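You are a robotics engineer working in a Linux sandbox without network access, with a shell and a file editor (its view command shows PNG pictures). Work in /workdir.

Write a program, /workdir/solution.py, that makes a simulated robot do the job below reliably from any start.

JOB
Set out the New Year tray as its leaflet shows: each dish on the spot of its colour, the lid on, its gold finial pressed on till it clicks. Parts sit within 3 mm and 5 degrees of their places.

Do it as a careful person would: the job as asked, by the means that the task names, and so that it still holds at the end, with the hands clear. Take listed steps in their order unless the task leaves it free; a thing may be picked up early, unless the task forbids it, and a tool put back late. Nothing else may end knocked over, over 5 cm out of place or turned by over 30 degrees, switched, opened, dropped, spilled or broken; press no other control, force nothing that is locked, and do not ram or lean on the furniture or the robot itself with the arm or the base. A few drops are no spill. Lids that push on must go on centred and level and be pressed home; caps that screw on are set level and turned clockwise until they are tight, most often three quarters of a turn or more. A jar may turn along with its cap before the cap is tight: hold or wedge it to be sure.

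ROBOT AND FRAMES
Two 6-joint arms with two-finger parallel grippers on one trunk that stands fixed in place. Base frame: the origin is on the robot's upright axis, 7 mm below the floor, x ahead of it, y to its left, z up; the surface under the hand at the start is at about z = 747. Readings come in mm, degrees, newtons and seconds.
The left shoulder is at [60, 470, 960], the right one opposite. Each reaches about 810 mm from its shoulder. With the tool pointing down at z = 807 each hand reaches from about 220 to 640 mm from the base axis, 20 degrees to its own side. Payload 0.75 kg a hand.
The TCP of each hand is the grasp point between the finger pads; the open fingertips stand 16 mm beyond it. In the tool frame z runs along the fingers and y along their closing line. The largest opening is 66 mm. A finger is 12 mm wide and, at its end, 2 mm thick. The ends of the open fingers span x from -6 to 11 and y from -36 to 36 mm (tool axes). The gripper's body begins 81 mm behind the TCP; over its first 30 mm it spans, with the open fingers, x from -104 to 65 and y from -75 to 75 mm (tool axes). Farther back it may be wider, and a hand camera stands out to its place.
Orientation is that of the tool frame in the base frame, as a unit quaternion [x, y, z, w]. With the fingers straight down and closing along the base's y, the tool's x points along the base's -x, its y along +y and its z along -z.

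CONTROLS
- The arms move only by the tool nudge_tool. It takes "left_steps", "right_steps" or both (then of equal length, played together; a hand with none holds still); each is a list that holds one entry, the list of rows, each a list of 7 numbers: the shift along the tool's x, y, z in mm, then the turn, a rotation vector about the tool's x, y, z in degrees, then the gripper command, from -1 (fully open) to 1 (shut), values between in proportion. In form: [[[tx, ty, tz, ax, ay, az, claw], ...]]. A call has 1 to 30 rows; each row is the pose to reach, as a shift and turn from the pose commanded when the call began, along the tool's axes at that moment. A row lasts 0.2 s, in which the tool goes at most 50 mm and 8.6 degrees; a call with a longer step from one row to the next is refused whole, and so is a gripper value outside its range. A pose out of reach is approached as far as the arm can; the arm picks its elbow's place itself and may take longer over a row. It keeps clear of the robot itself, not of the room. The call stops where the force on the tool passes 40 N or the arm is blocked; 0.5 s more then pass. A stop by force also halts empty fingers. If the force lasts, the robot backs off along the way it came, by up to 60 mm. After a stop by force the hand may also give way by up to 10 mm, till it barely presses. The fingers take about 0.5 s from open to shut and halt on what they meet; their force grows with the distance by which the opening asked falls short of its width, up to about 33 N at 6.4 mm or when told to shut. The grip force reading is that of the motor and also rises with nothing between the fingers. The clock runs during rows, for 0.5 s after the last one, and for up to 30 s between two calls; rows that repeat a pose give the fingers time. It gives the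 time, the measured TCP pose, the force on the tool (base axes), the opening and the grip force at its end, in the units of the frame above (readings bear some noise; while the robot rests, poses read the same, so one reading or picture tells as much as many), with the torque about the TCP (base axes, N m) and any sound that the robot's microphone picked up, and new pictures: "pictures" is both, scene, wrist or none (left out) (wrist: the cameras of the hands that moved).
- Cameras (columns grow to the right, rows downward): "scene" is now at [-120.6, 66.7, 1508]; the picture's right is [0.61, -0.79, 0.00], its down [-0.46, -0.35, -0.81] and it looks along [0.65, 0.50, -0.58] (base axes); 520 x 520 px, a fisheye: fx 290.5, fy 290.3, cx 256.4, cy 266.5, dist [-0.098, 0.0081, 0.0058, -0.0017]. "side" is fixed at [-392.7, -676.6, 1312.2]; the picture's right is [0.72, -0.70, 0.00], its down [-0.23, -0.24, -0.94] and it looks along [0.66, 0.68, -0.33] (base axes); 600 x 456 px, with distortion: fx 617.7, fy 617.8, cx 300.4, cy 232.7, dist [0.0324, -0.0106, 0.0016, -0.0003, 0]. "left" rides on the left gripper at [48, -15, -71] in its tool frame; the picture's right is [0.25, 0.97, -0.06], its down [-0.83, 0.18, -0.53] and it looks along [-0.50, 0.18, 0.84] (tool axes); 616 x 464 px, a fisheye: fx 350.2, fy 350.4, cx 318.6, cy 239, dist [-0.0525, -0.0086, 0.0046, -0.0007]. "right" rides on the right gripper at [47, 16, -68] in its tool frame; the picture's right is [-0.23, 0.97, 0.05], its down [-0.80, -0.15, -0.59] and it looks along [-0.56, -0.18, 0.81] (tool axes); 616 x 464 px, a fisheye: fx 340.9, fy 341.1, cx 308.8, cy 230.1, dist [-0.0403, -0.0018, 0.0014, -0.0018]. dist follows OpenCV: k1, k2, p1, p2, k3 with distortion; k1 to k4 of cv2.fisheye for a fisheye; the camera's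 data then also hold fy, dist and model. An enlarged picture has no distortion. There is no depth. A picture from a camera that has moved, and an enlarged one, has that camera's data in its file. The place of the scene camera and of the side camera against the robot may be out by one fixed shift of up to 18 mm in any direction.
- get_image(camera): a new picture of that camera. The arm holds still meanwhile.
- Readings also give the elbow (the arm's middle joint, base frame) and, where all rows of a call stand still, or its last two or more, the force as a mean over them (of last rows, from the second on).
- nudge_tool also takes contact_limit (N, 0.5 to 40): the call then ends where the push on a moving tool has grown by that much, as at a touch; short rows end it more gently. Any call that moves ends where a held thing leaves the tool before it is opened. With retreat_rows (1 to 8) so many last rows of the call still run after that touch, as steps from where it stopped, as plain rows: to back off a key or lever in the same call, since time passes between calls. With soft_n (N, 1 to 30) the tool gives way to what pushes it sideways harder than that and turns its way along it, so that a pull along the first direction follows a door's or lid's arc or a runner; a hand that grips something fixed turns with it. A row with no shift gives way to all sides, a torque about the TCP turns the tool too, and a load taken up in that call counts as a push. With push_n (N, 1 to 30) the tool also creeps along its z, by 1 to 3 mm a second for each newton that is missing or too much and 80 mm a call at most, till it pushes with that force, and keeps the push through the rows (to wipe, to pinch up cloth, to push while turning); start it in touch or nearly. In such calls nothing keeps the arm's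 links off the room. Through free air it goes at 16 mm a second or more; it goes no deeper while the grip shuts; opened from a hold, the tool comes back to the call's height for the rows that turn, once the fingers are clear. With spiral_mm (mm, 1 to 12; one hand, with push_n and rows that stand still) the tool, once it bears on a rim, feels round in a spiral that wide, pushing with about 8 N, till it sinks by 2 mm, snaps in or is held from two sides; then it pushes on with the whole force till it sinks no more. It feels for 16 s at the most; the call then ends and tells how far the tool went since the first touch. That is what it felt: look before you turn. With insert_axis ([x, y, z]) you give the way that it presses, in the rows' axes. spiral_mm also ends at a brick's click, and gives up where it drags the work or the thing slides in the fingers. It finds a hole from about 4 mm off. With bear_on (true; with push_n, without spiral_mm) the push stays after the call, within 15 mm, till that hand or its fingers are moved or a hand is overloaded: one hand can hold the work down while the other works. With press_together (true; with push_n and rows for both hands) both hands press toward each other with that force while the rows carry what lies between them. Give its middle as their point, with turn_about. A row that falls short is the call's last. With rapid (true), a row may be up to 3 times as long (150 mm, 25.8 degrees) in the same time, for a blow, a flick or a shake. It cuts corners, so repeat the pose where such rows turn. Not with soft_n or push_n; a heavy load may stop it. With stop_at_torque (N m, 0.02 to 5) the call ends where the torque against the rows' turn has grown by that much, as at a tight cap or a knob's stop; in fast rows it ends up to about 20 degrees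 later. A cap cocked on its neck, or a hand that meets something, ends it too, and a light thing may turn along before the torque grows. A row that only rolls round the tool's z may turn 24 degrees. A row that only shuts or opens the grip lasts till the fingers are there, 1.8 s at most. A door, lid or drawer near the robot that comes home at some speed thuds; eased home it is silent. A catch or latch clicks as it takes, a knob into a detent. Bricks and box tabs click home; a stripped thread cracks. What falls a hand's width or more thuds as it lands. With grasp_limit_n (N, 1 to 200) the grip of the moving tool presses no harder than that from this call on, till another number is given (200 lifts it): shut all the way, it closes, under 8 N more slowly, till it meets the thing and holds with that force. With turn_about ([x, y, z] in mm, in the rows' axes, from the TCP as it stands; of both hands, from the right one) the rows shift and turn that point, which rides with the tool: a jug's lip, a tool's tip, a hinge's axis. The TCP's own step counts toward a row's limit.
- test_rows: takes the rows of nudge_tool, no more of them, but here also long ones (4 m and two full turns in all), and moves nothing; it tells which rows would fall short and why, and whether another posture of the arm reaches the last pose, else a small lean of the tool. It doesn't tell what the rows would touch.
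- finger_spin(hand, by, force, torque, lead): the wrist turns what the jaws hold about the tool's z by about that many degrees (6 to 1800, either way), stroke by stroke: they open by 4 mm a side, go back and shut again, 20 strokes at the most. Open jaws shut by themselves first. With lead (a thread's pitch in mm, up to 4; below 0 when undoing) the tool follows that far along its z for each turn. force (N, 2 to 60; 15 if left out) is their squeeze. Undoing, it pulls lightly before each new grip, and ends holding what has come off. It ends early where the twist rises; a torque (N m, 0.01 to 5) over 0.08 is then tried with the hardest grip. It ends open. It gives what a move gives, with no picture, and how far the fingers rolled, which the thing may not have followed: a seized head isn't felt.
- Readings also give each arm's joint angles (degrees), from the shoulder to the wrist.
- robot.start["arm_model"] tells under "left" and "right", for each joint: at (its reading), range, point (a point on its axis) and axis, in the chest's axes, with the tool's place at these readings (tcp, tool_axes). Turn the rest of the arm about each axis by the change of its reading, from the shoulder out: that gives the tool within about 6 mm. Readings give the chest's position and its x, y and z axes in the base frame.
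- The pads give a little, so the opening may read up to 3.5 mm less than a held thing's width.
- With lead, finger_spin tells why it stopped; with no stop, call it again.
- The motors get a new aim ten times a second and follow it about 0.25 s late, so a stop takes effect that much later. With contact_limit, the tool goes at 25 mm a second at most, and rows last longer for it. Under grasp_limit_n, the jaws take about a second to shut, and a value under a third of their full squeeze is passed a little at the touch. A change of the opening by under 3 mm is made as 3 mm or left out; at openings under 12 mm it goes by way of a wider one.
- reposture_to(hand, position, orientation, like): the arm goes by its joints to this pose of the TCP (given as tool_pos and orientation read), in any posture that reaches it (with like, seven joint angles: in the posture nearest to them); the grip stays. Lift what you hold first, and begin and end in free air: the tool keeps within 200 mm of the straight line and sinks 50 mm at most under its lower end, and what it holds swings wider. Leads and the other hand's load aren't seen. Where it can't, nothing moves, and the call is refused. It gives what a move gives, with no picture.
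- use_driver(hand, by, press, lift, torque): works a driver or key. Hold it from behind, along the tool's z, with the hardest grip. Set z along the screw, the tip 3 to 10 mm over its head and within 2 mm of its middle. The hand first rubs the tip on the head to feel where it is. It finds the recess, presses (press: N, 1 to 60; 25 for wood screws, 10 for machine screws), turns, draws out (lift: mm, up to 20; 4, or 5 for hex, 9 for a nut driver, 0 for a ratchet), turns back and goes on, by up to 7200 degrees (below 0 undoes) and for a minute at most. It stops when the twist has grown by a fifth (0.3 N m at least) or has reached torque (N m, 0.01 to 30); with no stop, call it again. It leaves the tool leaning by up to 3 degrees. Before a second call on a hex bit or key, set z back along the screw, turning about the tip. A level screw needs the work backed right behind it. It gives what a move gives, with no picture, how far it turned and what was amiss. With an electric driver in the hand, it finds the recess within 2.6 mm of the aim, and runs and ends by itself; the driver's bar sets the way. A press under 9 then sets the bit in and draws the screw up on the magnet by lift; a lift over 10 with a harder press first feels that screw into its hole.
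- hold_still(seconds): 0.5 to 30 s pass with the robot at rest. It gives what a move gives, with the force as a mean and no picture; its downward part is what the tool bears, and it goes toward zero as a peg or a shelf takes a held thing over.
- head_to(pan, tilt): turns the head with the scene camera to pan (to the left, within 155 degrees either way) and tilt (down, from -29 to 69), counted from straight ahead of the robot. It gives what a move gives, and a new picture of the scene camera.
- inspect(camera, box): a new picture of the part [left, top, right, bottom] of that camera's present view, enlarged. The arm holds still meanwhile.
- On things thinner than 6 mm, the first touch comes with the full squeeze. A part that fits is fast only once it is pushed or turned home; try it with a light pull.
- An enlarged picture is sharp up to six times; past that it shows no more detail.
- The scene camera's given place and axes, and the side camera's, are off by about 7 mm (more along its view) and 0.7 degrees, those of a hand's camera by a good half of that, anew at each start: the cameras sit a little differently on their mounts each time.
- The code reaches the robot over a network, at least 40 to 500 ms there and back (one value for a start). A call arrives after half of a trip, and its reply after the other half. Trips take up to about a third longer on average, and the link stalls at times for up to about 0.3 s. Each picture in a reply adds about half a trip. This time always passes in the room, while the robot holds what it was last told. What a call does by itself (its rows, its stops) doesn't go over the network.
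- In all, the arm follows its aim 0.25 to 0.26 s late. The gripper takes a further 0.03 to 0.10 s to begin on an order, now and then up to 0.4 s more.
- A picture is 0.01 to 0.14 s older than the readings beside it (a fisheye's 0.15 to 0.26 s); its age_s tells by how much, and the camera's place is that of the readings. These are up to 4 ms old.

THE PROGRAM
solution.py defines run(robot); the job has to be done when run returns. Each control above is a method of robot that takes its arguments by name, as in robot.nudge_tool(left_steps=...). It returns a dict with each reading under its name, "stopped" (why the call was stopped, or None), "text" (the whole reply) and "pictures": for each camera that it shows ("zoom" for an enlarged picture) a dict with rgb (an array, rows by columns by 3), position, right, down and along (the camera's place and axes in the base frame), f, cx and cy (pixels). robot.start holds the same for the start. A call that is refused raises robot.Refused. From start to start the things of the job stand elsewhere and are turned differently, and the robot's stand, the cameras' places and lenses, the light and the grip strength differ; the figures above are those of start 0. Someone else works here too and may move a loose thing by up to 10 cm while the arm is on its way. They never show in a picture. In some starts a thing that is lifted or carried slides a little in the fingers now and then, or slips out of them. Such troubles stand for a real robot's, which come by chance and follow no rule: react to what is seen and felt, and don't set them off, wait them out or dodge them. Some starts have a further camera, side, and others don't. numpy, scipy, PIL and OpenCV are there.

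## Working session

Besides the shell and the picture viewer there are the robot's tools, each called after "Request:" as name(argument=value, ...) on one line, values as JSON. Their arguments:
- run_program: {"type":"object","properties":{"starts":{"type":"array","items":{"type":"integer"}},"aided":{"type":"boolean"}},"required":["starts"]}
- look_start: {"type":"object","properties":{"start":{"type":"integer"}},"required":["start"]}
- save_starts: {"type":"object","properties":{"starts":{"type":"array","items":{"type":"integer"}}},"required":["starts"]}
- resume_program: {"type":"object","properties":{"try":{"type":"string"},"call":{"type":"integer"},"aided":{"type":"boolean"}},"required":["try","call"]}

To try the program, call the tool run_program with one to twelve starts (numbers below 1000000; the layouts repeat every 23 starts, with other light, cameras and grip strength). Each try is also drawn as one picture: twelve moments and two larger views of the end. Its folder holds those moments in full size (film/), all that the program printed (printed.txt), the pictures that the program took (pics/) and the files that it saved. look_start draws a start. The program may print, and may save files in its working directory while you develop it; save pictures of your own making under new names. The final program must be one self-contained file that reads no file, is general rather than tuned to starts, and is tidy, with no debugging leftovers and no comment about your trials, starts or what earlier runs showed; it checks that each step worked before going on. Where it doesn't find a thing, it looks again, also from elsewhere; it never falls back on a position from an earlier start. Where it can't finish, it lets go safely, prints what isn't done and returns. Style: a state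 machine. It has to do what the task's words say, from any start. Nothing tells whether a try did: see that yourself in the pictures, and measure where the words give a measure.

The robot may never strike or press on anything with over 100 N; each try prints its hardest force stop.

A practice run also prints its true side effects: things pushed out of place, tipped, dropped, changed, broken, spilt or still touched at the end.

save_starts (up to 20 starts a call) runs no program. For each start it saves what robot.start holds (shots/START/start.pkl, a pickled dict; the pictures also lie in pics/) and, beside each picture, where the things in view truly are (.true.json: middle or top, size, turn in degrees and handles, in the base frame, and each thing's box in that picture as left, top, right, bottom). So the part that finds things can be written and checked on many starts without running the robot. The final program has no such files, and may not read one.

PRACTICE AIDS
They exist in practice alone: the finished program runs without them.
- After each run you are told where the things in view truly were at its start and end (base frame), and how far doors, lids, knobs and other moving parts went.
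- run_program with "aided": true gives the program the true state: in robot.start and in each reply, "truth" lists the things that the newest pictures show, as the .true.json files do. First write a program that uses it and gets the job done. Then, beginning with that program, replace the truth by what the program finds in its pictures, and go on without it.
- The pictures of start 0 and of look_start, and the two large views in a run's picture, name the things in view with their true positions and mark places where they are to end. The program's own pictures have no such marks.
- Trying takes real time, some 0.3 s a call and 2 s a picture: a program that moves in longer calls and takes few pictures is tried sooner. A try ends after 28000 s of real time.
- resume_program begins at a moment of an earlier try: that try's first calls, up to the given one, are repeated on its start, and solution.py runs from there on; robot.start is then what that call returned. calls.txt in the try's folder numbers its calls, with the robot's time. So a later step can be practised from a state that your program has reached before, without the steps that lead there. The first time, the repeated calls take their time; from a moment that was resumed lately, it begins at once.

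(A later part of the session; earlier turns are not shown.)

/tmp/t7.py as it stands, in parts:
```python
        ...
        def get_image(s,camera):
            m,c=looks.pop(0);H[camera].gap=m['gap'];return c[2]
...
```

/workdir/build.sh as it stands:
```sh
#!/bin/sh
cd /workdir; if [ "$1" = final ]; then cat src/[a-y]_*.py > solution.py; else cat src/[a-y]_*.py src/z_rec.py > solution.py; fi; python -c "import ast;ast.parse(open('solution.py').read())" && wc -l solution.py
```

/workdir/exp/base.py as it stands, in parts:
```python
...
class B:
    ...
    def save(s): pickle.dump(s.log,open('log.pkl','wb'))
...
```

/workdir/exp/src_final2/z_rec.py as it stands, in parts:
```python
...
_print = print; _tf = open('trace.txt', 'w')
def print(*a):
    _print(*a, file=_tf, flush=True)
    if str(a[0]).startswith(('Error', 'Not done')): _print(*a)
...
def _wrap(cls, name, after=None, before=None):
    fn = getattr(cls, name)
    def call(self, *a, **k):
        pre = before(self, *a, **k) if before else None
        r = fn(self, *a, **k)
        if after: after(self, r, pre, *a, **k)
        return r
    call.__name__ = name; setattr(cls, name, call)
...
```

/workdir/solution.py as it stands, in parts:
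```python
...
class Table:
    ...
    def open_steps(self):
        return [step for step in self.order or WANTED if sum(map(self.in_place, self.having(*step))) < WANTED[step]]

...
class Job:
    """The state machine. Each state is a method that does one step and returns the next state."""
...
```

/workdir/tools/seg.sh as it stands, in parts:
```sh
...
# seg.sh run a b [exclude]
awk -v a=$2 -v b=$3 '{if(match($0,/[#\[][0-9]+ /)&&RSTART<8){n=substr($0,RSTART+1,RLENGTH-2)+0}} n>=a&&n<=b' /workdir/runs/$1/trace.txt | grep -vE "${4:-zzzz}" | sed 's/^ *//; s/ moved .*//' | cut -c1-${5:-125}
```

Request:
run_program(starts=[3025,3026,3027,3028,3029,3030,3031,3032,3033,3034,3035])

```text
start 3025: the program ran to its end; ended at 646 s after 409 calls; force stops 0; side effects: none; picture: runs/045_start3025/film.png
truly, at the start (base frame, mm): new year tray middle [478.0, 296.0, 755.0], turned -94.0 degrees; candy cup middle [442.0, 51.0, 761.0], turned -97.0 degrees; peanut roll dish middle [340.0, -53.0, 761.0], turned -81.0 degrees; roast peanut dish middle [479.0, 113.0, 761.0], turned 0.0 degrees; sesame ball dish middle [354.0, 45.0, 761.0], turned 47.0 degrees; green pea dish middle [570.0, 16.0, 761.0], turned -85.0 degrees; peanut roll dish middle [453.0, -57.0, 761.0], turned -121.0 degrees; roast peanut dish middle [578.0, 108.0, 761.0], turned 13.0 degrees; sesame ball dish middle [354.0, 155.0, 761.0], turned 141.0 degrees; green pea dish middle [537.0, -95.0, 761.0], turned 86.0 degrees; window lid middle [533.0, 654.0, 774.0], turned -143.0 degrees; lid finial middle [319.0, 252.0, 759.0], turned 38.0 degrees; new year tray board middle [468.0, 280.0, 737.0], turned -93.0 degrees; new year tray leaflet middle [787.0, 280.0, 864.0], turned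 -94.0 degrees
truly, at the end (base frame, mm): new year tray middle [476.0, 295.0, 755.0], turned -94.0 degrees; candy cup middle [477.0, 295.0, 770.0], turned -42.0 degrees; peanut roll dish middle [470.0, 226.0, 770.0], turned -94.0 degrees; roast peanut dish middle [523.0, 243.0, 770.0], turned -49.0 degrees; sesame ball dish middle [546.0, 291.0, 770.0], turned -4.0 degrees; green pea dish middle [529.0, 341.0, 770.0], turned 41.0 degrees; peanut roll dish middle [481.0, 365.0, 770.0], turned 86.0 degrees; roast peanut dish middle [430.0, 348.0, 770.0], turned 131.0 degrees; sesame ball dish middle [406.0, 301.0, 770.0], turned 176.0 degrees; green pea dish middle [423.0, 250.0, 770.0], turned -139.0 degrees; window lid middle [476.0, 295.0, 782.0], turned 172.0 degrees; lid finial middle [476.0, 295.0, 814.0], turned 68.0 degrees
Done: the dishes are on their spots, the lid is on and the finial has clicked.

start 3026: the program ran to its end; ended at 945 s after 557 calls; force stops 0; side effects: none; picture: runs/045_start3026/film.png
truly, at the start (base frame, mm): new year tray middle [500.0, 182.0, 759.0], turned -89.0 degrees; candy cup middle [487.0, 0.0, 765.0], turned 56.0 degrees; peanut roll dish middle [356.0, 8.0, 765.0], turned 18.0 degrees; roast peanut dish middle [567.0, -38.0, 765.0], turned -10.0 degrees; sesame ball dish middle [574.0, -210.0, 765.0], turned 11.0 degrees; green pea dish middle [543.0, -109.0, 765.0], turned -164.0 degrees; peanut roll dish middle [299.0, -208.0, 765.0], turned -62.0 degrees; roast peanut dish middle [461.0, -207.0, 765.0], turned 100.0 degrees; sesame ball dish middle [336.0, 158.0, 765.0], turned 42.0 degrees; green pea dish middle [326.0, -77.0, 765.0], turned 102.0 degrees; window lid middle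 [511.0, 503.0, 776.0], turned 92.0 degrees; lid finial middle [356.0, 380.0, 762.0], turned 51.0 degrees; new year tray board middle [481.0, 149.0, 742.0], turned -94.0 degrees
truly, at the end (base frame, mm): new year tray middle [498.0, 186.0, 759.0], turned -89.0 degrees; candy cup middle [498.0, 186.0, 773.0], turned 118.0 degrees; peanut roll dish middle [496.0, 251.0, 773.0], turned 91.0 degrees; roast peanut dish middle [544.0, 142.0, 773.0], turned -44.0 degrees; sesame ball dish middle [562.0, 187.0, 773.0], turned 1.0 degrees; green pea dish middle [544.0, 232.0, 773.0], turned 46.0 degrees; peanut roll dish middle [500.0, 120.0, 773.0], turned -88.0 degrees; roast peanut dish middle [450.0, 230.0, 773.0], turned 136.0 degrees; sesame ball dish middle [433.0, 184.0, 773.0], turned -178.0 degrees; green pea dish middle [453.0, 138.0, 773.0], turned -134.0 degrees; window lid middle [499.0, 186.0, 784.0], turned 57.0 degrees; lid finial middle [499.0, 186.0, 814.0], turned -14.0 degrees
Setback in approach: the cup has been moved
Done: the dishes are on their spots, the lid is on and the finial has clicked.

start 3027: the program ran to its end; ended at 691 s after 471 calls; force stops 0; side effects: none; picture: runs/045_start3027/film.png
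truly, at the start (base frame, mm): new year tray middle [466.0, 280.0, 754.0], turned -92.0 degrees; candy cup middle [442.0, 38.0, 759.0], turned -33.0 degrees; peanut roll dish middle [319.0, 137.0, 759.0], turned -144.0 degrees; roast peanut dish middle [448.0, -60.0, 759.0], turned 156.0 degrees; sesame ball dish middle [527.0, 112.0, 759.0], turned -48.0 degrees; green pea dish middle [294.0, -81.0, 759.0], turned 67.0 degrees; peanut roll dish middle [547.0, 29.0, 759.0], turned 25.0 degrees; roast peanut dish middle [552.0, -99.0, 759.0], turned 167.0 degrees; sesame ball dish middle [426.0, 120.0, 759.0], turned -73.0 degrees; green pea dish middle [317.0, 37.0, 759.0], turned -71.0 degrees; window lid middle [478.0, 522.0, 771.0], turned 60.0 degrees; lid finial middle [327.0, 550.0, 757.0], turned 2.0 degrees; new year tray board middle [446.0, 276.0, 737.0], turned -94.0 degrees; new year tray leaflet middle [738.0, 245.0, 864.0], turned -96.0 degrees
truly, at the end (base frame, mm): new year tray middle [466.0, 280.0, 754.0], turned -92.0 degrees; candy cup middle [465.0, 280.0, 767.0], turned 9.0 degrees; peanut roll dish middle [463.0, 217.0, 767.0], turned -92.0 degrees; roast peanut dish middle [423.0, 327.0, 767.0], turned 133.0 degrees; sesame ball dish middle [402.0, 283.0, 767.0], turned 178.0 degrees; green pea dish middle [418.0, 237.0, 767.0], turned -137.0 degrees; peanut roll dish middle [468.0, 343.0, 767.0], turned 88.0 degrees; roast peanut dish middle [509.0, 233.0, 767.0], turned -47.0 degrees; sesame ball dish middle [530.0, 277.0, 767.0], turned -2.0 degrees; green pea dish middle [512.0, 322.0, 767.0], turned 43.0 degrees; window lid middle [466.0, 280.0, 778.0], turned 32.0 degrees; lid finial middle [466.0, 280.0, 807.0], turned -35.0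 degrees
Setback in grasp: the green dish has been moved
Done: the dishes are on their spots, the lid is on and the finial has clicked.

start 3028: the program ran to its end; ended at 695 s after 431 calls; force stops 0; side effects: none; picture: runs/045_start3028/film.png
truly, at the start (base frame, mm): new year tray middle [475.0, 324.0, 766.0], turned -83.0 degrees; candy cup middle [462.0, -16.0, 772.0], turned -160.0 degrees; peanut roll dish middle [555.0, 148.0, 772.0], turned 73.0 degrees; roast peanut dish middle [305.0, 267.0, 772.0], turned 98.0 degrees; sesame ball dish middle [590.0, 42.0, 772.0], turned -78.0 degrees; green pea dish middle [333.0, -61.0, 772.0], turned 162.0 degrees; peanut roll dish middle [371.0, 40.0, 772.0], turned 145.0 degrees; roast peanut dish middle [446.0, 120.0, 772.0], turned -48.0 degrees; sesame ball dish middle [626.0, -60.0, 772.0], turned -143.0 degrees; green pea dish middle [315.0, 137.0, 772.0], turned 20.0 degrees; window lid middle [460.0, 641.0, 783.0], turned -116.0 degrees; lid finial middle [342.0, 360.0, 769.0], turned 77.0 degrees; new year tray board middle [467.0, 296.0, 748.0], turned -90.0 degrees
truly, at the end (base frame, mm): new year tray middle [476.0, 324.0, 766.0], turned -83.0 degrees; candy cup middle [476.0, 323.0, 780.0], turned 142.0 degrees; peanut roll dish middle [483.0, 258.0, 780.0], turned -83.0 degrees; roast peanut dish middle [423.0, 365.0, 780.0], turned 142.0 degrees; sesame ball dish middle [410.0, 316.0, 780.0], turned -173.0 degrees; green pea dish middle [434.0, 271.0, 780.0], turned -128.0 degrees; peanut roll dish middle [468.0, 391.0, 780.0], turned 97.0 degrees; roast peanut dish middle [529.0, 283.0, 780.0], turned -38.0 degrees; sesame ball dish middle [543.0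, 331.0, 780.0], turned 7.0 degrees; green pea dish middle [517.0, 377.0, 780.0], turned 52.0 degrees; window lid middle [475.0, 324.0, 792.0], turned -155.0 degrees; lid finial middle [475.0, 324.0, 822.0], turned 79.0 degrees
Done: the dishes are on their spots, the lid is on and the finial has clicked.

start 3029: the program ran to its end; ended at 835 s after 488 calls; force stops 0; side effects: none; picture: runs/045_start3029/film.png
truly, at the start (base frame, mm): new year tray middle [483.0, 220.0, 757.0], turned -96.0 degrees; candy cup middle [308.0, 240.0, 763.0], turned -121.0 degrees; peanut roll dish middle [561.0, 62.0, 763.0], turned -159.0 degrees; roast peanut dish middle [545.0, -39.0, 763.0], turned -31.0 degrees; sesame ball dish middle [589.0, -161.0, 763.0], turned -169.0 degrees; green pea dish middle [467.0, 44.0, 763.0], turned -11.0 degrees; peanut roll dish middle [352.0, -30.0, 763.0], turned 159.0 degrees; roast peanut dish middle [456.0, -145.0, 763.0], turned -168.0 degrees; sesame ball dish middle [325.0, 62.0, 763.0], turned -45.0 degrees; green pea dish middle [346.0, -105.0, 763.0], turned -75.0 degrees; window lid middle [548.0, 551.0, 773.0], turned -112.0 degrees; lid finial middle [457.0, 421.0, 760.0], turned -133.0 degrees; new year tray board middle [475.0, 215.0, 741.0], turned -95.0 degrees
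truly, at the end (base frame, mm): new year tray middle [485.0, 219.0, 757.0], turned -97.0 degrees; candy cup middle [486.0, 219.0, 770.0], turned -111.0 degrees; peanut roll dish middle [493.0, 280.0, 770.0], turned 84.0 degrees; roast peanut dish middle [523.0, 172.0, 771.0], turned -51.0 degrees; sesame ball dish middle [425.0, 227.0, 770.0], turned 173.0 degrees; green pea dish middle [534.0, 257.0, 771.0], turned 38.0 degrees; peanut roll dish middle [478.0, 159.0, 770.0], turned -96.0 degrees; roast peanut dish middle [448.0, 267.0, 771.0], turned 129.0 degrees; sesame ball dish middle [545.0, 213.0, 770.0], turned -6.0 degrees; green pea dish middle [438.0, 181.0, 771.0], turned -142.0 degrees; window lid middle [486.0, 220.0, 781.0], turned -159.0 degrees; lid finial middle [486.0, 220.0, 808.0], turned -160.0 degrees
Done: the dishes are on their spots, the lid is on and the finial has clicked.

start 3030: the program ran to its end; ended at 885 s after 535 calls; force stops 0; side effects: none; picture: runs/045_start3030/film.png
truly, at the start (base frame, mm): new year tray middle [497.0, 234.0, 770.0], turned -93.0 degrees; candy cup middle [463.0, -6.0, 776.0], turned 64.0 degrees; peanut roll dish middle [587.0, -100.0, 776.0], turned 134.0 degrees; roast peanut dish middle [372.0, 59.0, 776.0], turned 72.0 degrees; sesame ball dish middle [341.0, -27.0, 776.0], turned 8.0 degrees; green pea dish middle [589.0, 86.0, 776.0], turned 158.0 degrees; peanut roll dish middle [331.0, -157.0, 774.0], turned -100.0 degrees; roast peanut dish middle [458.0, 87.0, 776.0], turned -41.0 degrees; sesame ball dish middle [562.0, -2.0, 776.0], turned -6.0 degrees; green pea dish middle [461.0, -107.0, 776.0], turned -103.0 degrees; window lid middle [470.0,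 530.0, 788.0], turned 44.0 degrees; lid finial middle [314.0, 216.0, 774.0], turned 141.0 degrees; new year tray board middle [473.0, 233.0, 753.0], turned -89.0 degrees
truly, at the end (base frame, mm): new year tray middle [497.0, 233.0, 770.0], turned -92.0 degrees; candy cup middle [497.0, 233.0, 786.0], turned 123.0 degrees; peanut roll dish middle [500.0, 299.0, 784.0], turned 88.0 degrees; roast peanut dish middle [452.0, 282.0, 784.0], turned 133.0 degrees; sesame ball dish middle [564.0, 231.0, 784.0], turned -2.0 degrees; green pea dish middle [547.0, 278.0, 784.0], turned 43.0 degrees; peanut roll dish middle [496.0, 166.0, 784.0], turned -91.0 degrees; roast peanut dish middle [543.0, 184.0, 784.0], turned -47.0 degrees; sesame ball dish middle [431.0, 235.0, 784.0], turned 178.0 degrees; green pea dish middle [449.0, 187.0, 784.0], turned -137.0 degrees; window lid middle [497.0, 234.0, 796.0], turned 0.0 degrees; lid finial middle [497.0, 234.0, 826.0], turned 159.0 degrees
Done: the dishes are on their spots, the lid is on and the finial has clicked.

start 3031: the program ran to its end; ended at 828 s after 500 calls; force stops 0; side effects: none; picture: runs/045_start3031/film.png
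truly, at the start (base frame, mm): new year tray middle [472.0, 230.0, 756.0], turned -79.0 degrees; candy cup middle [439.0, -7.0, 763.0], turned 98.0 degrees; peanut roll dish middle [555.0, 67.0, 763.0], turned -177.0 degrees; roast peanut dish middle [330.0, -9.0, 763.0], turned -157.0 degrees; sesame ball dish middle [573.0, -35.0, 763.0], turned 142.0 degrees; green pea dish middle [334.0, 76.0, 763.0], turned 78.0 degrees; peanut roll dish middle [457.0, -122.0, 763.0], turned -28.0 degrees; roast peanut dish middle [447.0, 63.0, 763.0], turned 160.0 degrees; sesame ball dish middle [571.0, -122.0, 763.0], turned 115.0 degrees; green pea dish middle [344.0, -126.0, 763.0], turned -121.0 degrees; window lid middle [468.0, 534.0, 775.0], turned 144.0 degrees; lid finial middle [461.0, 381.0, 760.0], turned -44.0 degrees; new year tray board middle [442.0, 219.0, 738.0], turned -88.0 degrees; new year tray leaflet middle [746.0, 229.0, 865.0], turned -96.0 degrees
truly, at the end (base frame, mm): new year tray middle [473.0, 230.0, 756.0], turned -79.0 degrees; candy cup middle [473.0, 229.0, 771.0], turned 141.0 degrees; peanut roll dish middle [458.0, 299.0, 771.0], turned 101.0 degrees; roast peanut dish middle [531.0, 191.0, 771.0], turned -35.0 degrees; sesame ball dish middle [541.0, 244.0, 771.0], turned 11.0 degrees; green pea dish middle [511.0, 289.0, 771.0], turned 56.0 degrees; peanut roll dish middle [486.0, 162.0, 771.0], turned -79.0 degrees; roast peanut dish middle [414.0, 269.0, 771.0], turned 147.0 degrees; sesame ball dish middle [404.0, 217.0, 771.0], turned -168.0 degrees; green pea dish middle [434.0, 172.0, 771.0], turned -124.0 degrees; window lid middle [473.0, 230.0, 783.0], turned 99.0 degrees; lid finial middle [473.0, 230.0, 816.0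], turned -65.0 degrees
Done: the dishes are on their spots, the lid is on and the finial has clicked.

start 3032: the program ran to its end; ended at 1163 s after 769 calls; force stops 0; side effects: none; picture: runs/045_start3032/film.png
truly, at the start (base frame, mm): new year tray middle [570.0, 164.0, 768.0], turned -98.0 degrees; candy cup middle [535.0, -112.0, 774.0], turned 50.0 degrees; peanut roll dish middle [633.0, -21.0, 774.0], turned -40.0 degrees; roast peanut dish middle [412.0, -26.0, 774.0], turned 180.0 degrees; sesame ball dish middle [602.0, -223.0, 774.0], turned -10.0 degrees; green pea dish middle [563.0, 5.0, 774.0], turned -119.0 degrees; peanut roll dish middle [507.0, -193.0, 774.0], turned 55.0 degrees; roast peanut dish middle [611.0, -123.0, 774.0], turned -81.0 degrees; sesame ball dish middle [404.0, -187.0, 774.0], turned -6.0 degrees; green pea dish middle [429.0, -108.0, 774.0], turned 127.0 degrees; window lid middle [575.0, 395.0, 785.0], turned -16.0 degrees; lid finial middle [419.0, 273.0, 771.0], turned -175.0 degrees; new year tray board middle [547.0, 132.0, 751.0], turned -95.0 degrees
truly, at the end (base frame, mm): new year tray middle [553.0, 176.0, 768.0], turned -99.0 degrees; candy cup middle [554.0, 176.0, 782.0], turned 90.0 degrees; peanut roll dish middle [543.0, 111.0, 782.0], turned -99.0 degrees; roast peanut dish middle [515.0, 229.0, 782.0], turned 126.0 degrees; sesame ball dish middle [619.0, 166.0, 782.0], turned -9.0 degrees; green pea dish middle [607.0, 214.0, 782.0], turned 36.0 degrees; peanut roll dish middle [564.0, 240.0, 782.0], turned 81.0 degrees; roast peanut dish middle [592.0, 123.0, 782.0], turned -54.0 degrees; sesame ball dish middle [488.0, 186.0, 782.0], turned 171.0 degrees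; green pea dish middle [501.0, 138.0, 782.0], turned -144.0 degrees; window lid middle [553.0, 175.0, 793.0], turned -38.0 degrees; lid finial middle [553.0, 175.0, 824.0], turned 103.0 degrees
Setback in approach: the cup is out of reach
Setback in carry: the tray has moved
Setback in approach: the cup has been moved
Setback in approach: the cup is out of reach
Done: the dishes are on their spots, the lid is on and the finial has clicked.

start 3033: the program ran to its end; ended at 725 s after 462 calls; force stops 0; side effects: none; picture: runs/045_start3033/film.png
truly, at the start (base frame, mm): new year tray middle [430.0, 212.0, 768.0], turned 89.0 degrees; candy cup middle [451.0, -28.0, 774.0], turned 96.0 degrees; peanut roll dish middle [364.0, -33.0, 774.0], turned -47.0 degrees; roast peanut dish middle [464.0, -115.0, 774.0], turned -1.0 degrees; sesame ball dish middle [571.0, -157.0, 774.0], turned 131.0 degrees; green pea dish middle [555.0, -38.0, 774.0], turned -50.0 degrees; peanut roll dish middle [443.0, 63.0, 774.0], turned -41.0 degrees; roast peanut dish middle [361.0, 52.0, 774.0], turned -15.0 degrees; sesame ball dish middle [576.0, 67.0, 774.0], turned -88.0 degrees; green pea dish middle [306.0, -148.0, 774.0], turned 17.0 degrees; window lid middle [560.0, 542.0, 785.0], turned -65.0 degrees; lid finial middle [397.0, 358.0, 771.0], turned -106.0 degrees; new year tray board middle [474.0, 214.0, 751.0], turned -93.0 degrees
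truly, at the end (base frame, mm): new year tray middle [432.0, 212.0, 768.0], turned 89.0 degrees; candy cup middle [433.0, 211.0, 782.0], turned 28.0 degrees; peanut roll dish middle [433.0, 276.0, 781.0], turned 89.0 degrees; roast peanut dish middle [387.0, 258.0, 781.0], turned 134.0 degrees; sesame ball dish middle [367.0, 213.0, 781.0], turned 179.0 degrees; green pea dish middle [386.0, 166.0, 781.0], turned -136.0 degrees; peanut roll dish middle [430.0, 147.0, 781.0], turned -91.0 degrees; roast peanut dish middle [476.0, 166.0, 781.0], turned -46.0 degrees; sesame ball dish middle [495.0, 210.0, 781.0], turned -1.0 degrees; green pea dish middle [478.0, 257.0, 781.0], turned 44.0 degrees; window lid middle [432.0, 211.0, 793.0], turned -104.0 degrees; lid finial middle [432.0, 211.0, 822.0], turned -125.0 degrees
Done: the dishes are on their spots, the lid is on and the finial has clicked.

start 3034: the program ran to its end; ended at 955 s after 534 calls; force stops 0; side effects: none; picture: runs/045_start3034/film.png
truly, at the start (base frame, mm): new year tray middle [466.0, 171.0, 761.0], turned -79.0 degrees; candy cup middle [441.0, -69.0, 767.0], turned 173.0 degrees; peanut roll dish middle [513.0, -69.0, 767.0], turned 63.0 degrees; roast peanut dish middle [291.0, -139.0, 767.0], turned -116.0 degrees; sesame ball dish middle [431.0, -162.0, 767.0], turned 108.0 degrees; green pea dish middle [312.0, -64.0, 767.0], turned -82.0 degrees; peanut roll dish middle [532.0, 18.0, 767.0], turned 179.0 degrees; roast peanut dish middle [443.0, 15.0, 767.0], turned -122.0 degrees; sesame ball dish middle [317.0, 23.0, 767.0], turned -93.0 degrees; green pea dish middle [563.0, -164.0, 767.0], turned 170.0 degrees; window lid middle [467.0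, 518.0, 778.0], turned 93.0 degrees; lid finial middle [606.0, 408.0, 765.0], turned 109.0 degrees; new year tray board middle [455.0, 179.0, 745.0], turned -96.0 degrees; new year tray leaflet middle [761.0, 183.0, 872.0], turned -103.0 degrees
truly, at the end (base frame, mm): new year tray middle [466.0, 173.0, 761.0], turned -79.0 degrees; candy cup middle [466.0, 172.0, 774.0], turned 100.0 degrees; peanut roll dish middle [477.0, 112.0, 774.0], turned -79.0 degrees; roast peanut dish middle [516.0, 138.0, 775.0], turned -34.0 degrees; sesame ball dish middle [406.0, 161.0, 774.0], turned -169.0 degrees; green pea dish middle [501.0, 223.0, 774.0], turned 56.0 degrees; peanut roll dish middle [453.0, 233.0, 774.0], turned 101.0 degrees; roast peanut dish middle [415.0, 207.0, 776.0], turned 146.0 degrees; sesame ball dish middle [526.0, 184.0, 774.0], turned 10.0 degrees; green pea dish middle [432.0, 121.0, 775.0], turned -124.0 degrees; window lid middle [465.0, 173.0, 785.0], turned 49.0 degrees; lid finial middle [465.0, 173.0, 813.0], turned 75.0 degrees
Done: the dishes are on their spots, the lid is on and the finial has clicked.

start 3035: the program ran to its end; ended at 741 s after 497 calls; force stops 0; side effects: none; picture: runs/045_start3035/film.png
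truly, at the start (base frame, mm): new year tray middle [484.0, 245.0, 762.0], turned -86.0 degrees; candy cup middle [495.0, -24.0, 767.0], turned -146.0 degrees; peanut roll dish middle [480.0, 68.0, 767.0], turned 3.0 degrees; roast peanut dish middle [586.0, -118.0, 767.0], turned -172.0 degrees; sesame ball dish middle [363.0, -138.0, 767.0], turned -65.0 degrees; green pea dish middle [342.0, 84.0, 767.0], turned 180.0 degrees; peanut roll dish middle [485.0, -109.0, 767.0], turned -100.0 degrees; roast peanut dish middle [587.0, -27.0, 767.0], turned -95.0 degrees; sesame ball dish middle [310.0, 238.0, 767.0], turned 67.0 degrees; green pea dish middle [351.0, -6.0, 767.0], turned 150.0 degrees; window lid middle [479.0, 492.0, 778.0], turned -86.0 degrees; lid finial middle [311.0, 451.0, 765.0], turned -174.0 degrees; new year tray board middle [466.0, 226.0, 745.0], turned -86.0 degrees
truly, at the end (base frame, mm): new year tray middle [484.0, 245.0, 762.0], turned -86.0 degrees; candy cup middle [484.0, 245.0, 775.0], turned 132.0 degrees; peanut roll dish middle [478.0, 309.0, 775.0], turned 95.0 degrees; roast peanut dish middle [436.0, 286.0, 775.0], turned 139.0 degrees; sesame ball dish middle [548.0, 249.0, 775.0], turned 4.0 degrees; green pea dish middle [442.0, 197.0, 775.0], turned -130.0 degrees; peanut roll dish middle [488.0, 182.0, 775.0], turned -86.0 degrees; roast peanut dish middle [532.0, 204.0, 775.0], turned -41.0 degrees; sesame ball dish middle [420.0, 240.0, 775.0], turned -176.0 degrees; green pea dish middle [526.0, 293.0, 775.0], turned 49.0 degrees; window lid middle [485.0, 244.0, 786.0], turned -122.0 degrees; lid finial middle [485.0, 244.0, 815.0], turned 160.0 degrees
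Done: the dishes are on their spots, the lid is on and the finial has clicked.
```

```bash
cd /workdir && cat > exp/probe.py <<'E'
def run(robot):
    r = robot.get_image(camera="scene")
    print([(t["name"][:9], t["centre"][2], t["tilt"], t.get("foot_top_z")) for t in r["truth"] if t["tilt"] and "leaflet" not in t["name"]])
E
cp exp/probe.py solution.py; sed -n 24,150p runs/045_start3032/calls.txt | awk '{printf "%s:%s:%s ", $1,$2,substr($4,1,3)}'; echo; ls runs/045_start3032/pics | grep png | sed -n 16,80p | tr '\n' ' '
```

```text
24:50.0:nud 25:50.0:get 26:55.8:nud 27:57.5:nud 28:57.6:get 29:60.1:nud 30:60.2:get 31:62.1:nud 32:63.5:nud 33:65.2:nud 34:65.3:get 35:67.4:nud 36:70.6:nud 37:70.7:get 38:72.8:nud 39:72.9:get 40:75.5:nud 41:75.6:get 42:79.7:nud 43:79.8:get 44:81.3:nud 45:82.6:nud 46:84.6:nud 47:86.2:nud 48:86.2:get 49:92.4:nud 50:94.5:nud 51:98.9:nud 52:100.7:nud 53:100.8:get 54:103.1:nud 55:103.1:get 56:105.3:nud 57:106.6:nud 58:108.4:nud 59:108.5:get 60:110.6:nud 61:113.8:nud 62:113.9:get 63:116.0:nud 64:116.1:get 65:118.4:nud 66:118.5:get 67:120.6:nud 68:120.7:get 69:122.0:nud 70:122.0:get 71:123.5:nud 72:124.7:nud 73:125.8:nud 74:127.8:nud 75:129.3:nud 76:129.4:get 77:132.4:nud 78:134.4:nud 79:134.4:get 80:139.6:nud 81:139.6:ins 82:139.7:ins 83:139.8:ins 84:139.9:ins 85:139.9:ins 86:140.0:ins 87:146.6:nud 88:148.1:nud 89:148.2:get 90:150.7:nud 91:150.8:get 92:152.9:nud 93:154.3:nud 94:156.1:nud 95:156.1:get 96:158.1:nud 97:159.8:nud 98:161.2:nud 99:161.3:get 100:162.7:nud 101:165.3:nud 102:165.3:get 103:167.1:nud 104:167.2:get 105:171.1:nud 106:171.2:get 107:172.5:nud 108:173.8:nud 109:175.8:nud 110:177.4:nud 111:177.5:get 112:182.4:nud 113:182.4:ins 114:182.5:ins 115:182.6:ins 116:182.7:ins 117:182.8:ins 118:182.8:ins 119:190.5:nud 120:191.8:nud 121:193.6:nud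 122:193.7:get 123:200.1:nud 124:201.4:nud 125:201.5:ins 126:201.6:ins 127:201.7:ins 128:201.7:ins 129:201.8:ins 130:201.9:ins 131:207.8:nud 132:207.8:get 133:210.7:nud 134:212.4:nud 135:212.5:get 136:215.0:nud 137:217.2:nud 138:217.3:get 139:219.4:nud 140:221.6:nud 141:223.7:nud 142:225.9:nud 143:227.1:nud 144:228.9:nud 145:228.9:get 146:231.1:nud 147:234.1:nud 148:234.1:get 149:236.4:nud 150:238.6:nud 
029_zoom.png 032_right.png 036_right.png 038_right.png 043_right.png 047_right.png 050_right.png 052_right.png 055_right.png 061_right.png 068_left.png 070_left.png 075_left.png 079_left.png 081_left.png 083_left.png 086_left.png 088_left.png 095_left.png 098_left.png 101_zoom.png 102_zoom.png 103_zoom.png 104_zoom.png 105_zoom.png 106_zoom.png 110_left.png 112_left.png 117_left.png 121_left.png 125_left.png 127_left.png 129_left.png 135_left.png 137_zoom.png 138_zoom.png 139_zoom.png 140_zoom.png 141_zoom.png 142_zoom.png 147_left.png 151_zoom.png 152_zoom.png 153_zoom.png 154_zoom.png 155_zoom.png 156_zoom.png 158_left.png 162_left.png 165_left.png 173_left.png 176_left.png 180_left.png 182_left.png 184_left.png 192_left.png 195_left.png 197_zoom.png 198_zoom.png 199_zoom.png 200_zoom.png 201_zoom.png 202_zoom.png 206_left.png 209_left.png 
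```

Request:
resume_program(try="045_start3030", call=535, aided=true)

```text
start 3030: the program ran to its end; ended at 885 s after 1 calls; force stops 0; side effects: none; picture: runs/046_start3030/film.png
truly, at the start (base frame, mm): new year tray middle [497.0, 234.0, 770.0], turned -93.0 degrees; candy cup middle [463.0, -6.0, 776.0], turned 64.0 degrees; peanut roll dish middle [587.0, -100.0, 776.0], turned 134.0 degrees; roast peanut dish middle [372.0, 59.0, 776.0], turned 72.0 degrees; sesame ball dish middle [341.0, -27.0, 776.0], turned 8.0 degrees; green pea dish middle [589.0, 86.0, 776.0], turned 158.0 degrees; peanut roll dish middle [331.0, -157.0, 774.0], turned -100.0 degrees; roast peanut dish middle [458.0, 87.0, 776.0], turned -41.0 degrees; sesame ball dish middle [562.0, -2.0, 776.0], turned -6.0 degrees; green pea dish middle [461.0, -107.0, 776.0], turned -103.0 degrees; window lid middle [470.0, 530.0, 788.0], turned 44.0 degrees; lid finial middle [314.0, 216.0, 774.0], turned 141.0 degrees; new year tray board middle [473.0, 233.0, 753.0], turned -89.0 degrees
truly, at the end (base frame, mm): new year tray middle [497.0, 233.0, 770.0], turned -92.0 degrees; candy cup middle [497.0, 233.0, 786.0], turned 123.0 degrees; peanut roll dish middle [500.0, 299.0, 784.0], turned 88.0 degrees; roast peanut dish middle [452.0, 282.0, 784.0], turned 133.0 degrees; sesame ball dish middle [564.0, 231.0, 784.0], turned -2.0 degrees; green pea dish middle [547.0, 278.0, 784.0], turned 43.0 degrees; peanut roll dish middle [496.0, 166.0, 784.0], turned -91.0 degrees; roast peanut dish middle [543.0, 184.0, 784.0], turned -47.0 degrees; sesame ball dish middle [431.0, 235.0, 784.0], turned 178.0 degrees; green pea dish middle [449.0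, 187.0, 784.0], turned -137.0 degrees; window lid middle [497.0, 234.0, 796.0], turned 0.0 degrees; lid finial middle [497.0, 234.0, 826.0], turned 159.0 degrees
[('candy cup', 786.0, 3, [767.0, 804.0])]
```

Request:
resume_program(try="045_start3034", call=534, aided=true)

```text
start 3034: the program ran to its end; ended at 956 s after 1 calls; force stops 0; side effects: none; picture: runs/047_start3034/film.png
truly, at the start (base frame, mm): new year tray middle [466.0, 171.0, 761.0], turned -79.0 degrees; candy cup middle [441.0, -69.0, 767.0], turned 173.0 degrees; peanut roll dish middle [513.0, -69.0, 767.0], turned 63.0 degrees; roast peanut dish middle [291.0, -139.0, 767.0], turned -116.0 degrees; sesame ball dish middle [431.0, -162.0, 767.0], turned 108.0 degrees; green pea dish middle [312.0, -64.0, 767.0], turned -82.0 degrees; peanut roll dish middle [532.0, 18.0, 767.0], turned 179.0 degrees; roast peanut dish middle [443.0, 15.0, 767.0], turned -122.0 degrees; sesame ball dish middle [317.0, 23.0, 767.0], turned -93.0 degrees; green pea dish middle [563.0, -164.0, 767.0], turned 170.0 degrees; window lid middle [467.0, 518.0, 778.0], turned 93.0 degrees; lid finial middle [606.0, 408.0, 765.0], turned 109.0 degrees; new year tray board middle [455.0, 179.0, 745.0], turned -96.0 degrees; new year tray leaflet middle [761.0, 183.0, 872.0], turned -103.0 degrees
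truly, at the end (base frame, mm): new year tray middle [466.0, 173.0, 761.0], turned -79.0 degrees; candy cup middle [466.0, 172.0, 774.0], turned 100.0 degrees; peanut roll dish middle [477.0, 112.0, 774.0], turned -79.0 degrees; roast peanut dish middle [516.0, 138.0, 775.0], turned -34.0 degrees; sesame ball dish middle [406.0, 161.0, 774.0], turned -169.0 degrees; green pea dish middle [501.0, 223.0, 774.0], turned 56.0 degrees; peanut roll dish middle [453.0, 233.0, 774.0], turned 101.0 degrees; roast peanut dish middle [415.0, 207.0, 776.0], turned 146.0 degrees; sesame ball dish middle [526.0, 184.0, 774.0], turned 10.0 degrees; green pea dish middle [432.0, 121.0, 775.0], turned -124.0 degrees; window lid middle [465.0, 173.0, 785.0], turned 49.0 degrees; lid finial middle [465.0, 173.0, 813.0], turned 75.0 degrees
[('roast pea', 776.0, 2, [758.0, 793.0]), ('green pea', 775.0, 1, [759.0, 791.0])]
```

```bash
cd /workdir && cat > tools/cuponly.py <<'E'

_ch = Job.choose
def choose(self):
    if self.table.open_steps()[0][0] != 'cup':
        r = self.robot.get_image(camera='scene')
        _print([(t['centre'], t['tilt']) for t in r['truth'] if t['name'] in ('candy cup', 'new year tray')])
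        return None
    return _ch(self)
Job.choose = choose
def _peek(s, r, pre, *a, **k):
    if s.reading[2, 3] < 830:
        T = REC._r.get_image(camera=s.side)['truth']
        print('     #%d TRUE F [%s] gap %.1f' % (REC.n, _f1(s.force), s.gap), [(_f1(t['centre']), t['tilt'], t['yaw']) for t in T if t['name'] in ('candy cup', 'new year tray')])
_wrap(Arm, 'play', _peek)
E
./build.sh && cat tools/cuponly.py >> solution.py && python - <<'E'
from PIL import Image
d='/workdir/runs/045_start3032/pics/'
N=['083','088','095','098','110','112','117','121','125']
W=Image.new('RGB',(462*3,348*3))
for k,f in enumerate(N): W.paste(Image.open(d+f+'_left.png').resize((462,348)),(462*(k%3),348*(k//3)))
W.save('/tmp/a.png')
E
```

```text
2201 solution.py
```

View /tmp/a.png

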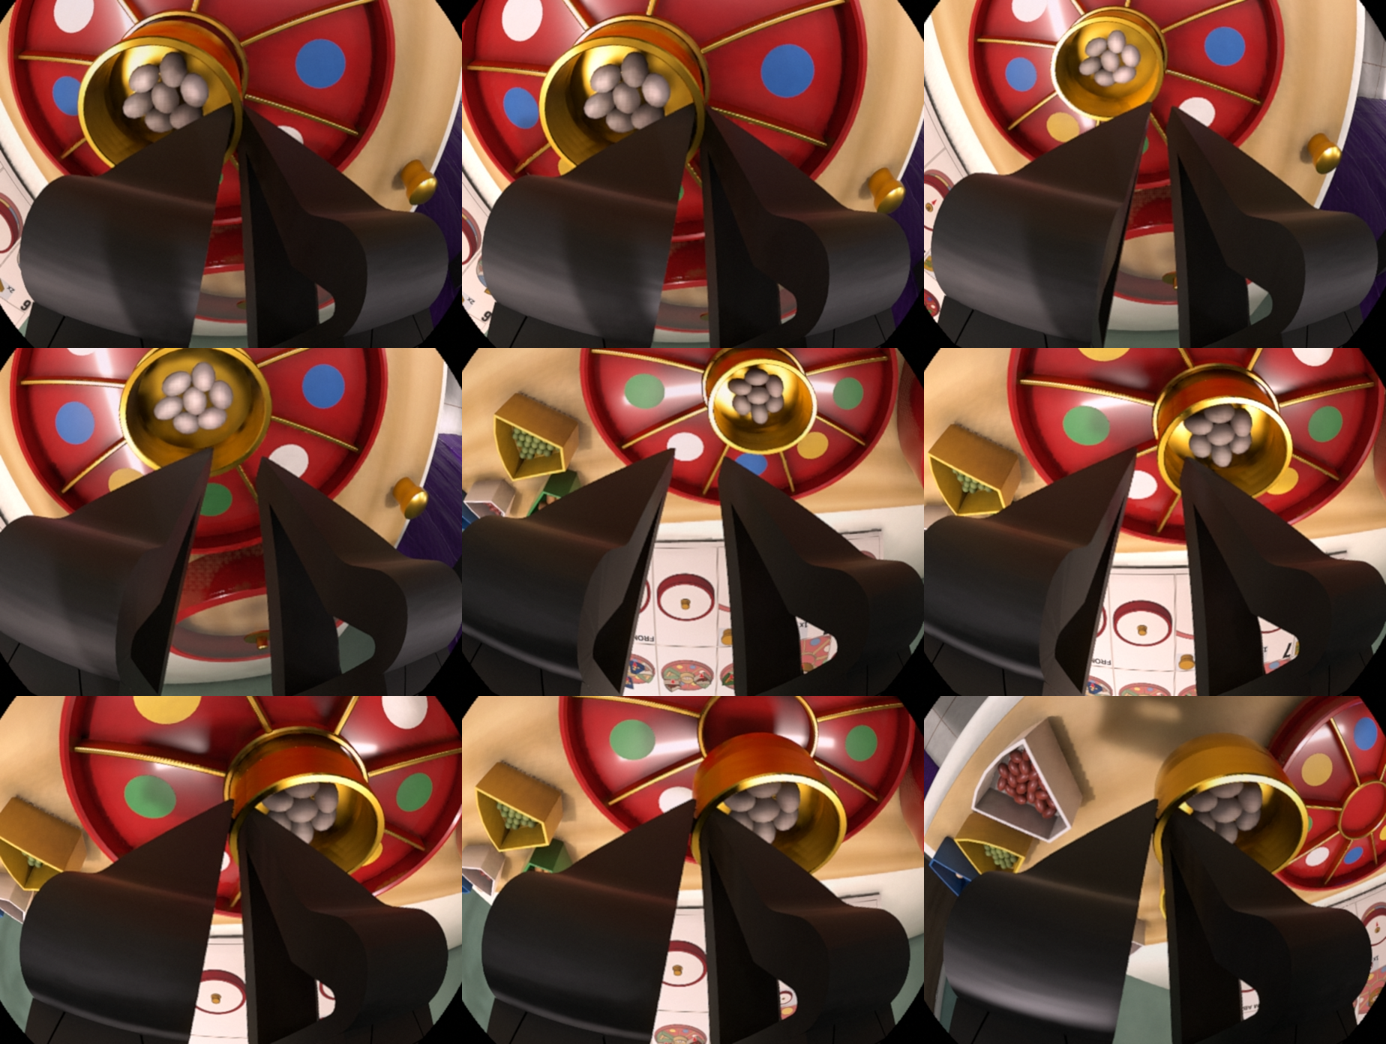

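Request:
run_program(starts=[3030,3032], aided=true)

```text
start 3030: the program ran to its end; ended at 122 s after 93 calls; force stops 0; side effects: none; picture: runs/048_start3030/film.png
truly, at the start (base frame, mm): new year tray middle [497.0, 234.0, 770.0], turned -93.0 degrees; candy cup middle [463.0, -6.0, 776.0], turned 64.0 degrees; peanut roll dish middle [587.0, -100.0, 776.0], turned 134.0 degrees; roast peanut dish middle [372.0, 59.0, 776.0], turned 72.0 degrees; sesame ball dish middle [341.0, -27.0, 776.0], turned 8.0 degrees; green pea dish middle [589.0, 86.0, 776.0], turned 158.0 degrees; peanut roll dish middle [331.0, -157.0, 774.0], turned -100.0 degrees; roast peanut dish middle [458.0, 87.0, 776.0], turned -41.0 degrees; sesame ball dish middle [562.0, -2.0, 776.0], turned -6.0 degrees; green pea dish middle [461.0, -107.0, 776.0], turned -103.0 degrees; window lid middle [470.0, 530.0, 788.0], turned 44.0 degrees; lid finial middle [314.0, 216.0, 774.0], turned 141.0 degrees; new year tray board middle [473.0, 233.0, 753.0], turned -89.0 degrees
truly, at the end (base frame, mm): new year tray middle [498.0, 233.0, 770.0], turned -93.0 degrees; candy cup middle [498.0, 233.0, 785.0], turned 122.0 degrees; peanut roll dish middle [587.0, -100.0, 776.0], turned 134.0 degrees; roast peanut dish middle [372.0, 59.0, 776.0], turned 72.0 degrees; sesame ball dish middle [341.0, -27.0, 776.0], turned 8.0 degrees; green pea dish middle [589.0, 86.0, 776.0], turned 158.0 degrees; peanut roll dish middle [331.0, -157.0, 774.0], turned -100.0 degrees; roast peanut dish middle [458.0, 87.0, 776.0], turned -41.0 degrees; sesame ball dish middle [562.0, -2.0, 776.0], turned -6.0 degrees; green pea dish middle [461.0, -107.0, 776.0], turned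 -103.0 degrees; window lid middle [470.0, 530.0, 788.0], turned 44.0 degrees; lid finial middle [314.0, 216.0, 774.0], turned 141.0 degrees; new year tray board middle [473.0, 233.0, 753.0], turned -89.0 degrees; new year tray leaflet middle [762.0, 153.0, 880.0], turned -87.0 degrees
[([498.0, 233.0, 770.0], 0), ([498.0, 233.0, 785.0], 1)]

start 3032: the program ran to its end; ended at 259 s after 222 calls; force stops 0; side effects: none; picture: runs/048_start3032/film.png
truly, at the start (base frame, mm): new year tray middle [570.0, 164.0, 768.0], turned -98.0 degrees; candy cup middle [535.0, -112.0, 774.0], turned 50.0 degrees; peanut roll dish middle [633.0, -21.0, 774.0], turned -40.0 degrees; roast peanut dish middle [412.0, -26.0, 774.0], turned 180.0 degrees; sesame ball dish middle [602.0, -223.0, 774.0], turned -10.0 degrees; green pea dish middle [563.0, 5.0, 774.0], turned -119.0 degrees; peanut roll dish middle [507.0, -193.0, 774.0], turned 55.0 degrees; roast peanut dish middle [611.0, -123.0, 774.0], turned -81.0 degrees; sesame ball dish middle [404.0, -187.0, 774.0], turned -6.0 degrees; green pea dish middle [429.0, -108.0, 774.0], turned 127.0 degrees; window lid middle [575.0, 395.0, 785.0], turned -16.0 degrees; lid finial middle [419.0, 273.0, 771.0], turned -175.0 degrees; new year tray board middle [547.0, 132.0, 751.0], turned -95.0 degrees
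truly, at the end (base frame, mm): new year tray middle [557.0, 171.0, 768.0], turned -98.0 degrees; candy cup middle [557.0, 171.0, 782.0], turned 148.0 degrees; peanut roll dish middle [633.0, -21.0, 774.0], turned -40.0 degrees; roast peanut dish middle [412.0, -26.0, 774.0], turned 180.0 degrees; sesame ball dish middle [602.0, -223.0, 774.0], turned -10.0 degrees; green pea dish middle [563.0, 5.0, 774.0], turned -119.0 degrees; peanut roll dish middle [507.0, -193.0, 774.0], turned 55.0 degrees; roast peanut dish middle [611.0, -123.0, 774.0], turned -81.0 degrees; sesame ball dish middle [404.0, -187.0, 774.0], turned -6.0 degrees; green pea dish middle [429.0, -108.0, 774.0], turned 127.0 degrees; window lid middle [575.0, 395.0, 785.0], turned -16.0 degrees; lid finial middle [419.0, 273.0, 771.0], turned -175.0 degrees; new year tray board middle [547.0, 132.0, 751.0], turned -95.0 degrees; new year tray leaflet middle [869.0, 133.0, 878.0], turned -98.0 degrees
[([557.0, 171.0, 768.0], 0), ([557.0, 171.0, 782.0], 0)]
```

```bash
cd /workdir && echo 3030; sed -n '/ lower/,$p' runs/048_start3030/trace.txt | grep -vE "settle|bear F" | sed 's/^ *//; s/ moved .*//; s/\.0\b//g' | cut -c1-120 | tail -42; grep MOVE runs/048_start3030/trace.txt; echo 3032; grep -n -E "MOVE|Setback|even_out" runs/048_start3032/trace.txt
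```

```text
3030
#41 held m0.85 n113 change [-0 -0 0 -0.1 0.2 -0] gap 2.5
#41 sight tray ok m0.87 n323 sur [-0.1 0 -0.2 -0 -0.1 0]
#41 OFF [0.4 -1.6 2 -0.2 -0.3 0.2]
#42 TRUE F [-4.8 3.1 6.4] gap 2.5 [('497 234 770', 0, -93), ('497 233 788', 1, 121)]
#43 held m0.91 n113 change [0.1 -0 -0.1 -0.2 0 -0.2] gap 2.5
#43 sight tray ok m0.88 n320 sur [0.3 -0.1 -0.1 0 -0.1 0]
#43 OFF [0.5 -1.5 1.9 -0.3 -0.4 0.1]
#44 TRUE F [-1.1 0.7 5.6] gap 2.5 [('498 233 770', 0, -93), ('498 233 788', 1, 121)]
#45 held m0.87 n113 change [0 -0 -0 -0.2 0.1 -0.1] gap 2.5
#45 sight tray ok m0.88 n319 sur [0.6 -0.5 0.1 -0 -0 0]
#45 OFF [0.6 -1.6 1.8 -0.6 -0.7 0.2]
#46 TRUE F [-2.3 1.2 8] gap 2.8 [('498 233 770', 0, -93), ('498 233 786', 3, 122)]
#47 held m0.93 n99 change [0.3 0.1 -0.4 -0.6 -0.1 -0.5] gap 2.8
#47 sight tray ok m0.89 n309 sur [-0.1 0 -0.1 -0.1 -0 -0]
#47 OFF [0.7 -0.9 -0.1 -1.1 -1 0.8]
#47 press
#48 TRUE F [-1.5 0.6 10.8] gap 2.8 [('498 233 770', 0, -93), ('498 233 786', 3, 122)]
#48 release
#49 TRUE F [-0.6 1.1 -2] gap 2.8 [('498 233 770', 0, -93), ('498 233 786', 2, 122)]
#50 TRUE F [-0.1 0.1 -0.9] gap 7.6 [('498 233 770', 0, -93), ('498 233 786', 2, 122)]
#51 TRUE F [0.4 -0.8 -1.4] gap 7.6 [('498 233 770', 0, -93), ('498 233 786', 2, 122)]
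#53 sight tray ok m0.86 n420 sur [0.2 -0.1 0.2 0.1 0.1 0]
=> cup PLACED [-0.2 -0.2 -0 0 0 0] m0.89
#53 even_out
#53 approach
#56 sight cup ok m0.88 n158 sur [0 1.2 -1.1 -0.2 -0.4 -0]
#56 grasp
#57 TRUE F [-0.3 -0.9 1.5] gap 16.5 [('498 233 770', 0, -93), ('498 233 786', 2, 122)]
#58 sight cup ok m0.89 n155 sur [-0.2 -0.1 -0 -0.1 -0.7 0]
#59 TRUE F [0 0 0.8] gap 16.5 [('498 233 770', 0, -93), ('498 233 786', 2, 122)]
#60 TRUE F [0.2 -0.1 0.6] gap 2.8 [('499 232 770', 0, -93), ('499 232 786', 1, 122)]
#60 press
#61 TRUE F [0.8 -0.6 4.7] gap 2.8 [('499 232 770', 0, -93), ('499 232 786', 1, 122)]
#62 TRUE F [2.1 -1.6 6.1] gap 2.8 [('498 233 770', 0, -93), ('499 233 785', 0, 122)]
#63 TRUE F [2.4 -2.1 8.2] gap 2.5 [('498 233 770', 0, -93), ('498 233 785', 0, 122)]
#64 TRUE F [1.2 -0.8 12.5] gap 2.5 [('498 233 770', 0, -93), ('498 233 785', 1, 122)]
#64 release
#65 TRUE F [0.8 -0.3 0] gap 2.8 [('498 233 770', 0, -93), ('498 233 785', 1, 122)]
#66 TRUE F [2.5 -1.7 -0.8] gap 7.3 [('498 233 770', 0, -93), ('498 233 785', 1, 122)]
#67 TRUE F [0.8 -0.2 -2.1] gap 7.3 [('498 233 770', 0, -93), ('498 233 785', 1, 122)]
#69 sight tray ok m0.88 n385 sur [-0.2 0 0.1 -0.1 0 0.3]
=> cup PLACED [0.1 -0.1 -0 0 0 0] m0.92
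  MOVE cup by left from [475.0 0.0 754.0] to [506.2 242.9 762.2] placing True lean 13 site [8.3 26.8 25.5]
3032
34:  MOVE cup by left from [381.3 59.1 749.7] to [560.2 165.5 757.8] placing True lean 0 site [-7.2 26.8 24.2]
81:  #76 even_out
84:Setback in approach: the cup is out of reach
89:  MOVE cup by left from [561.7 158.4 757.9] to [560.8 165.7 757.8] placing True lean 13 site [-26.5 -8.2 25.1]
108:Setback in carry: the tray is not where it was
131:  MOVE cup by left from [449.7 69.6 749.7] to [548.4 174.6 757.8] placing True lean 0 site [24.0 13.9 24.2]
174:  #149 even_out
```

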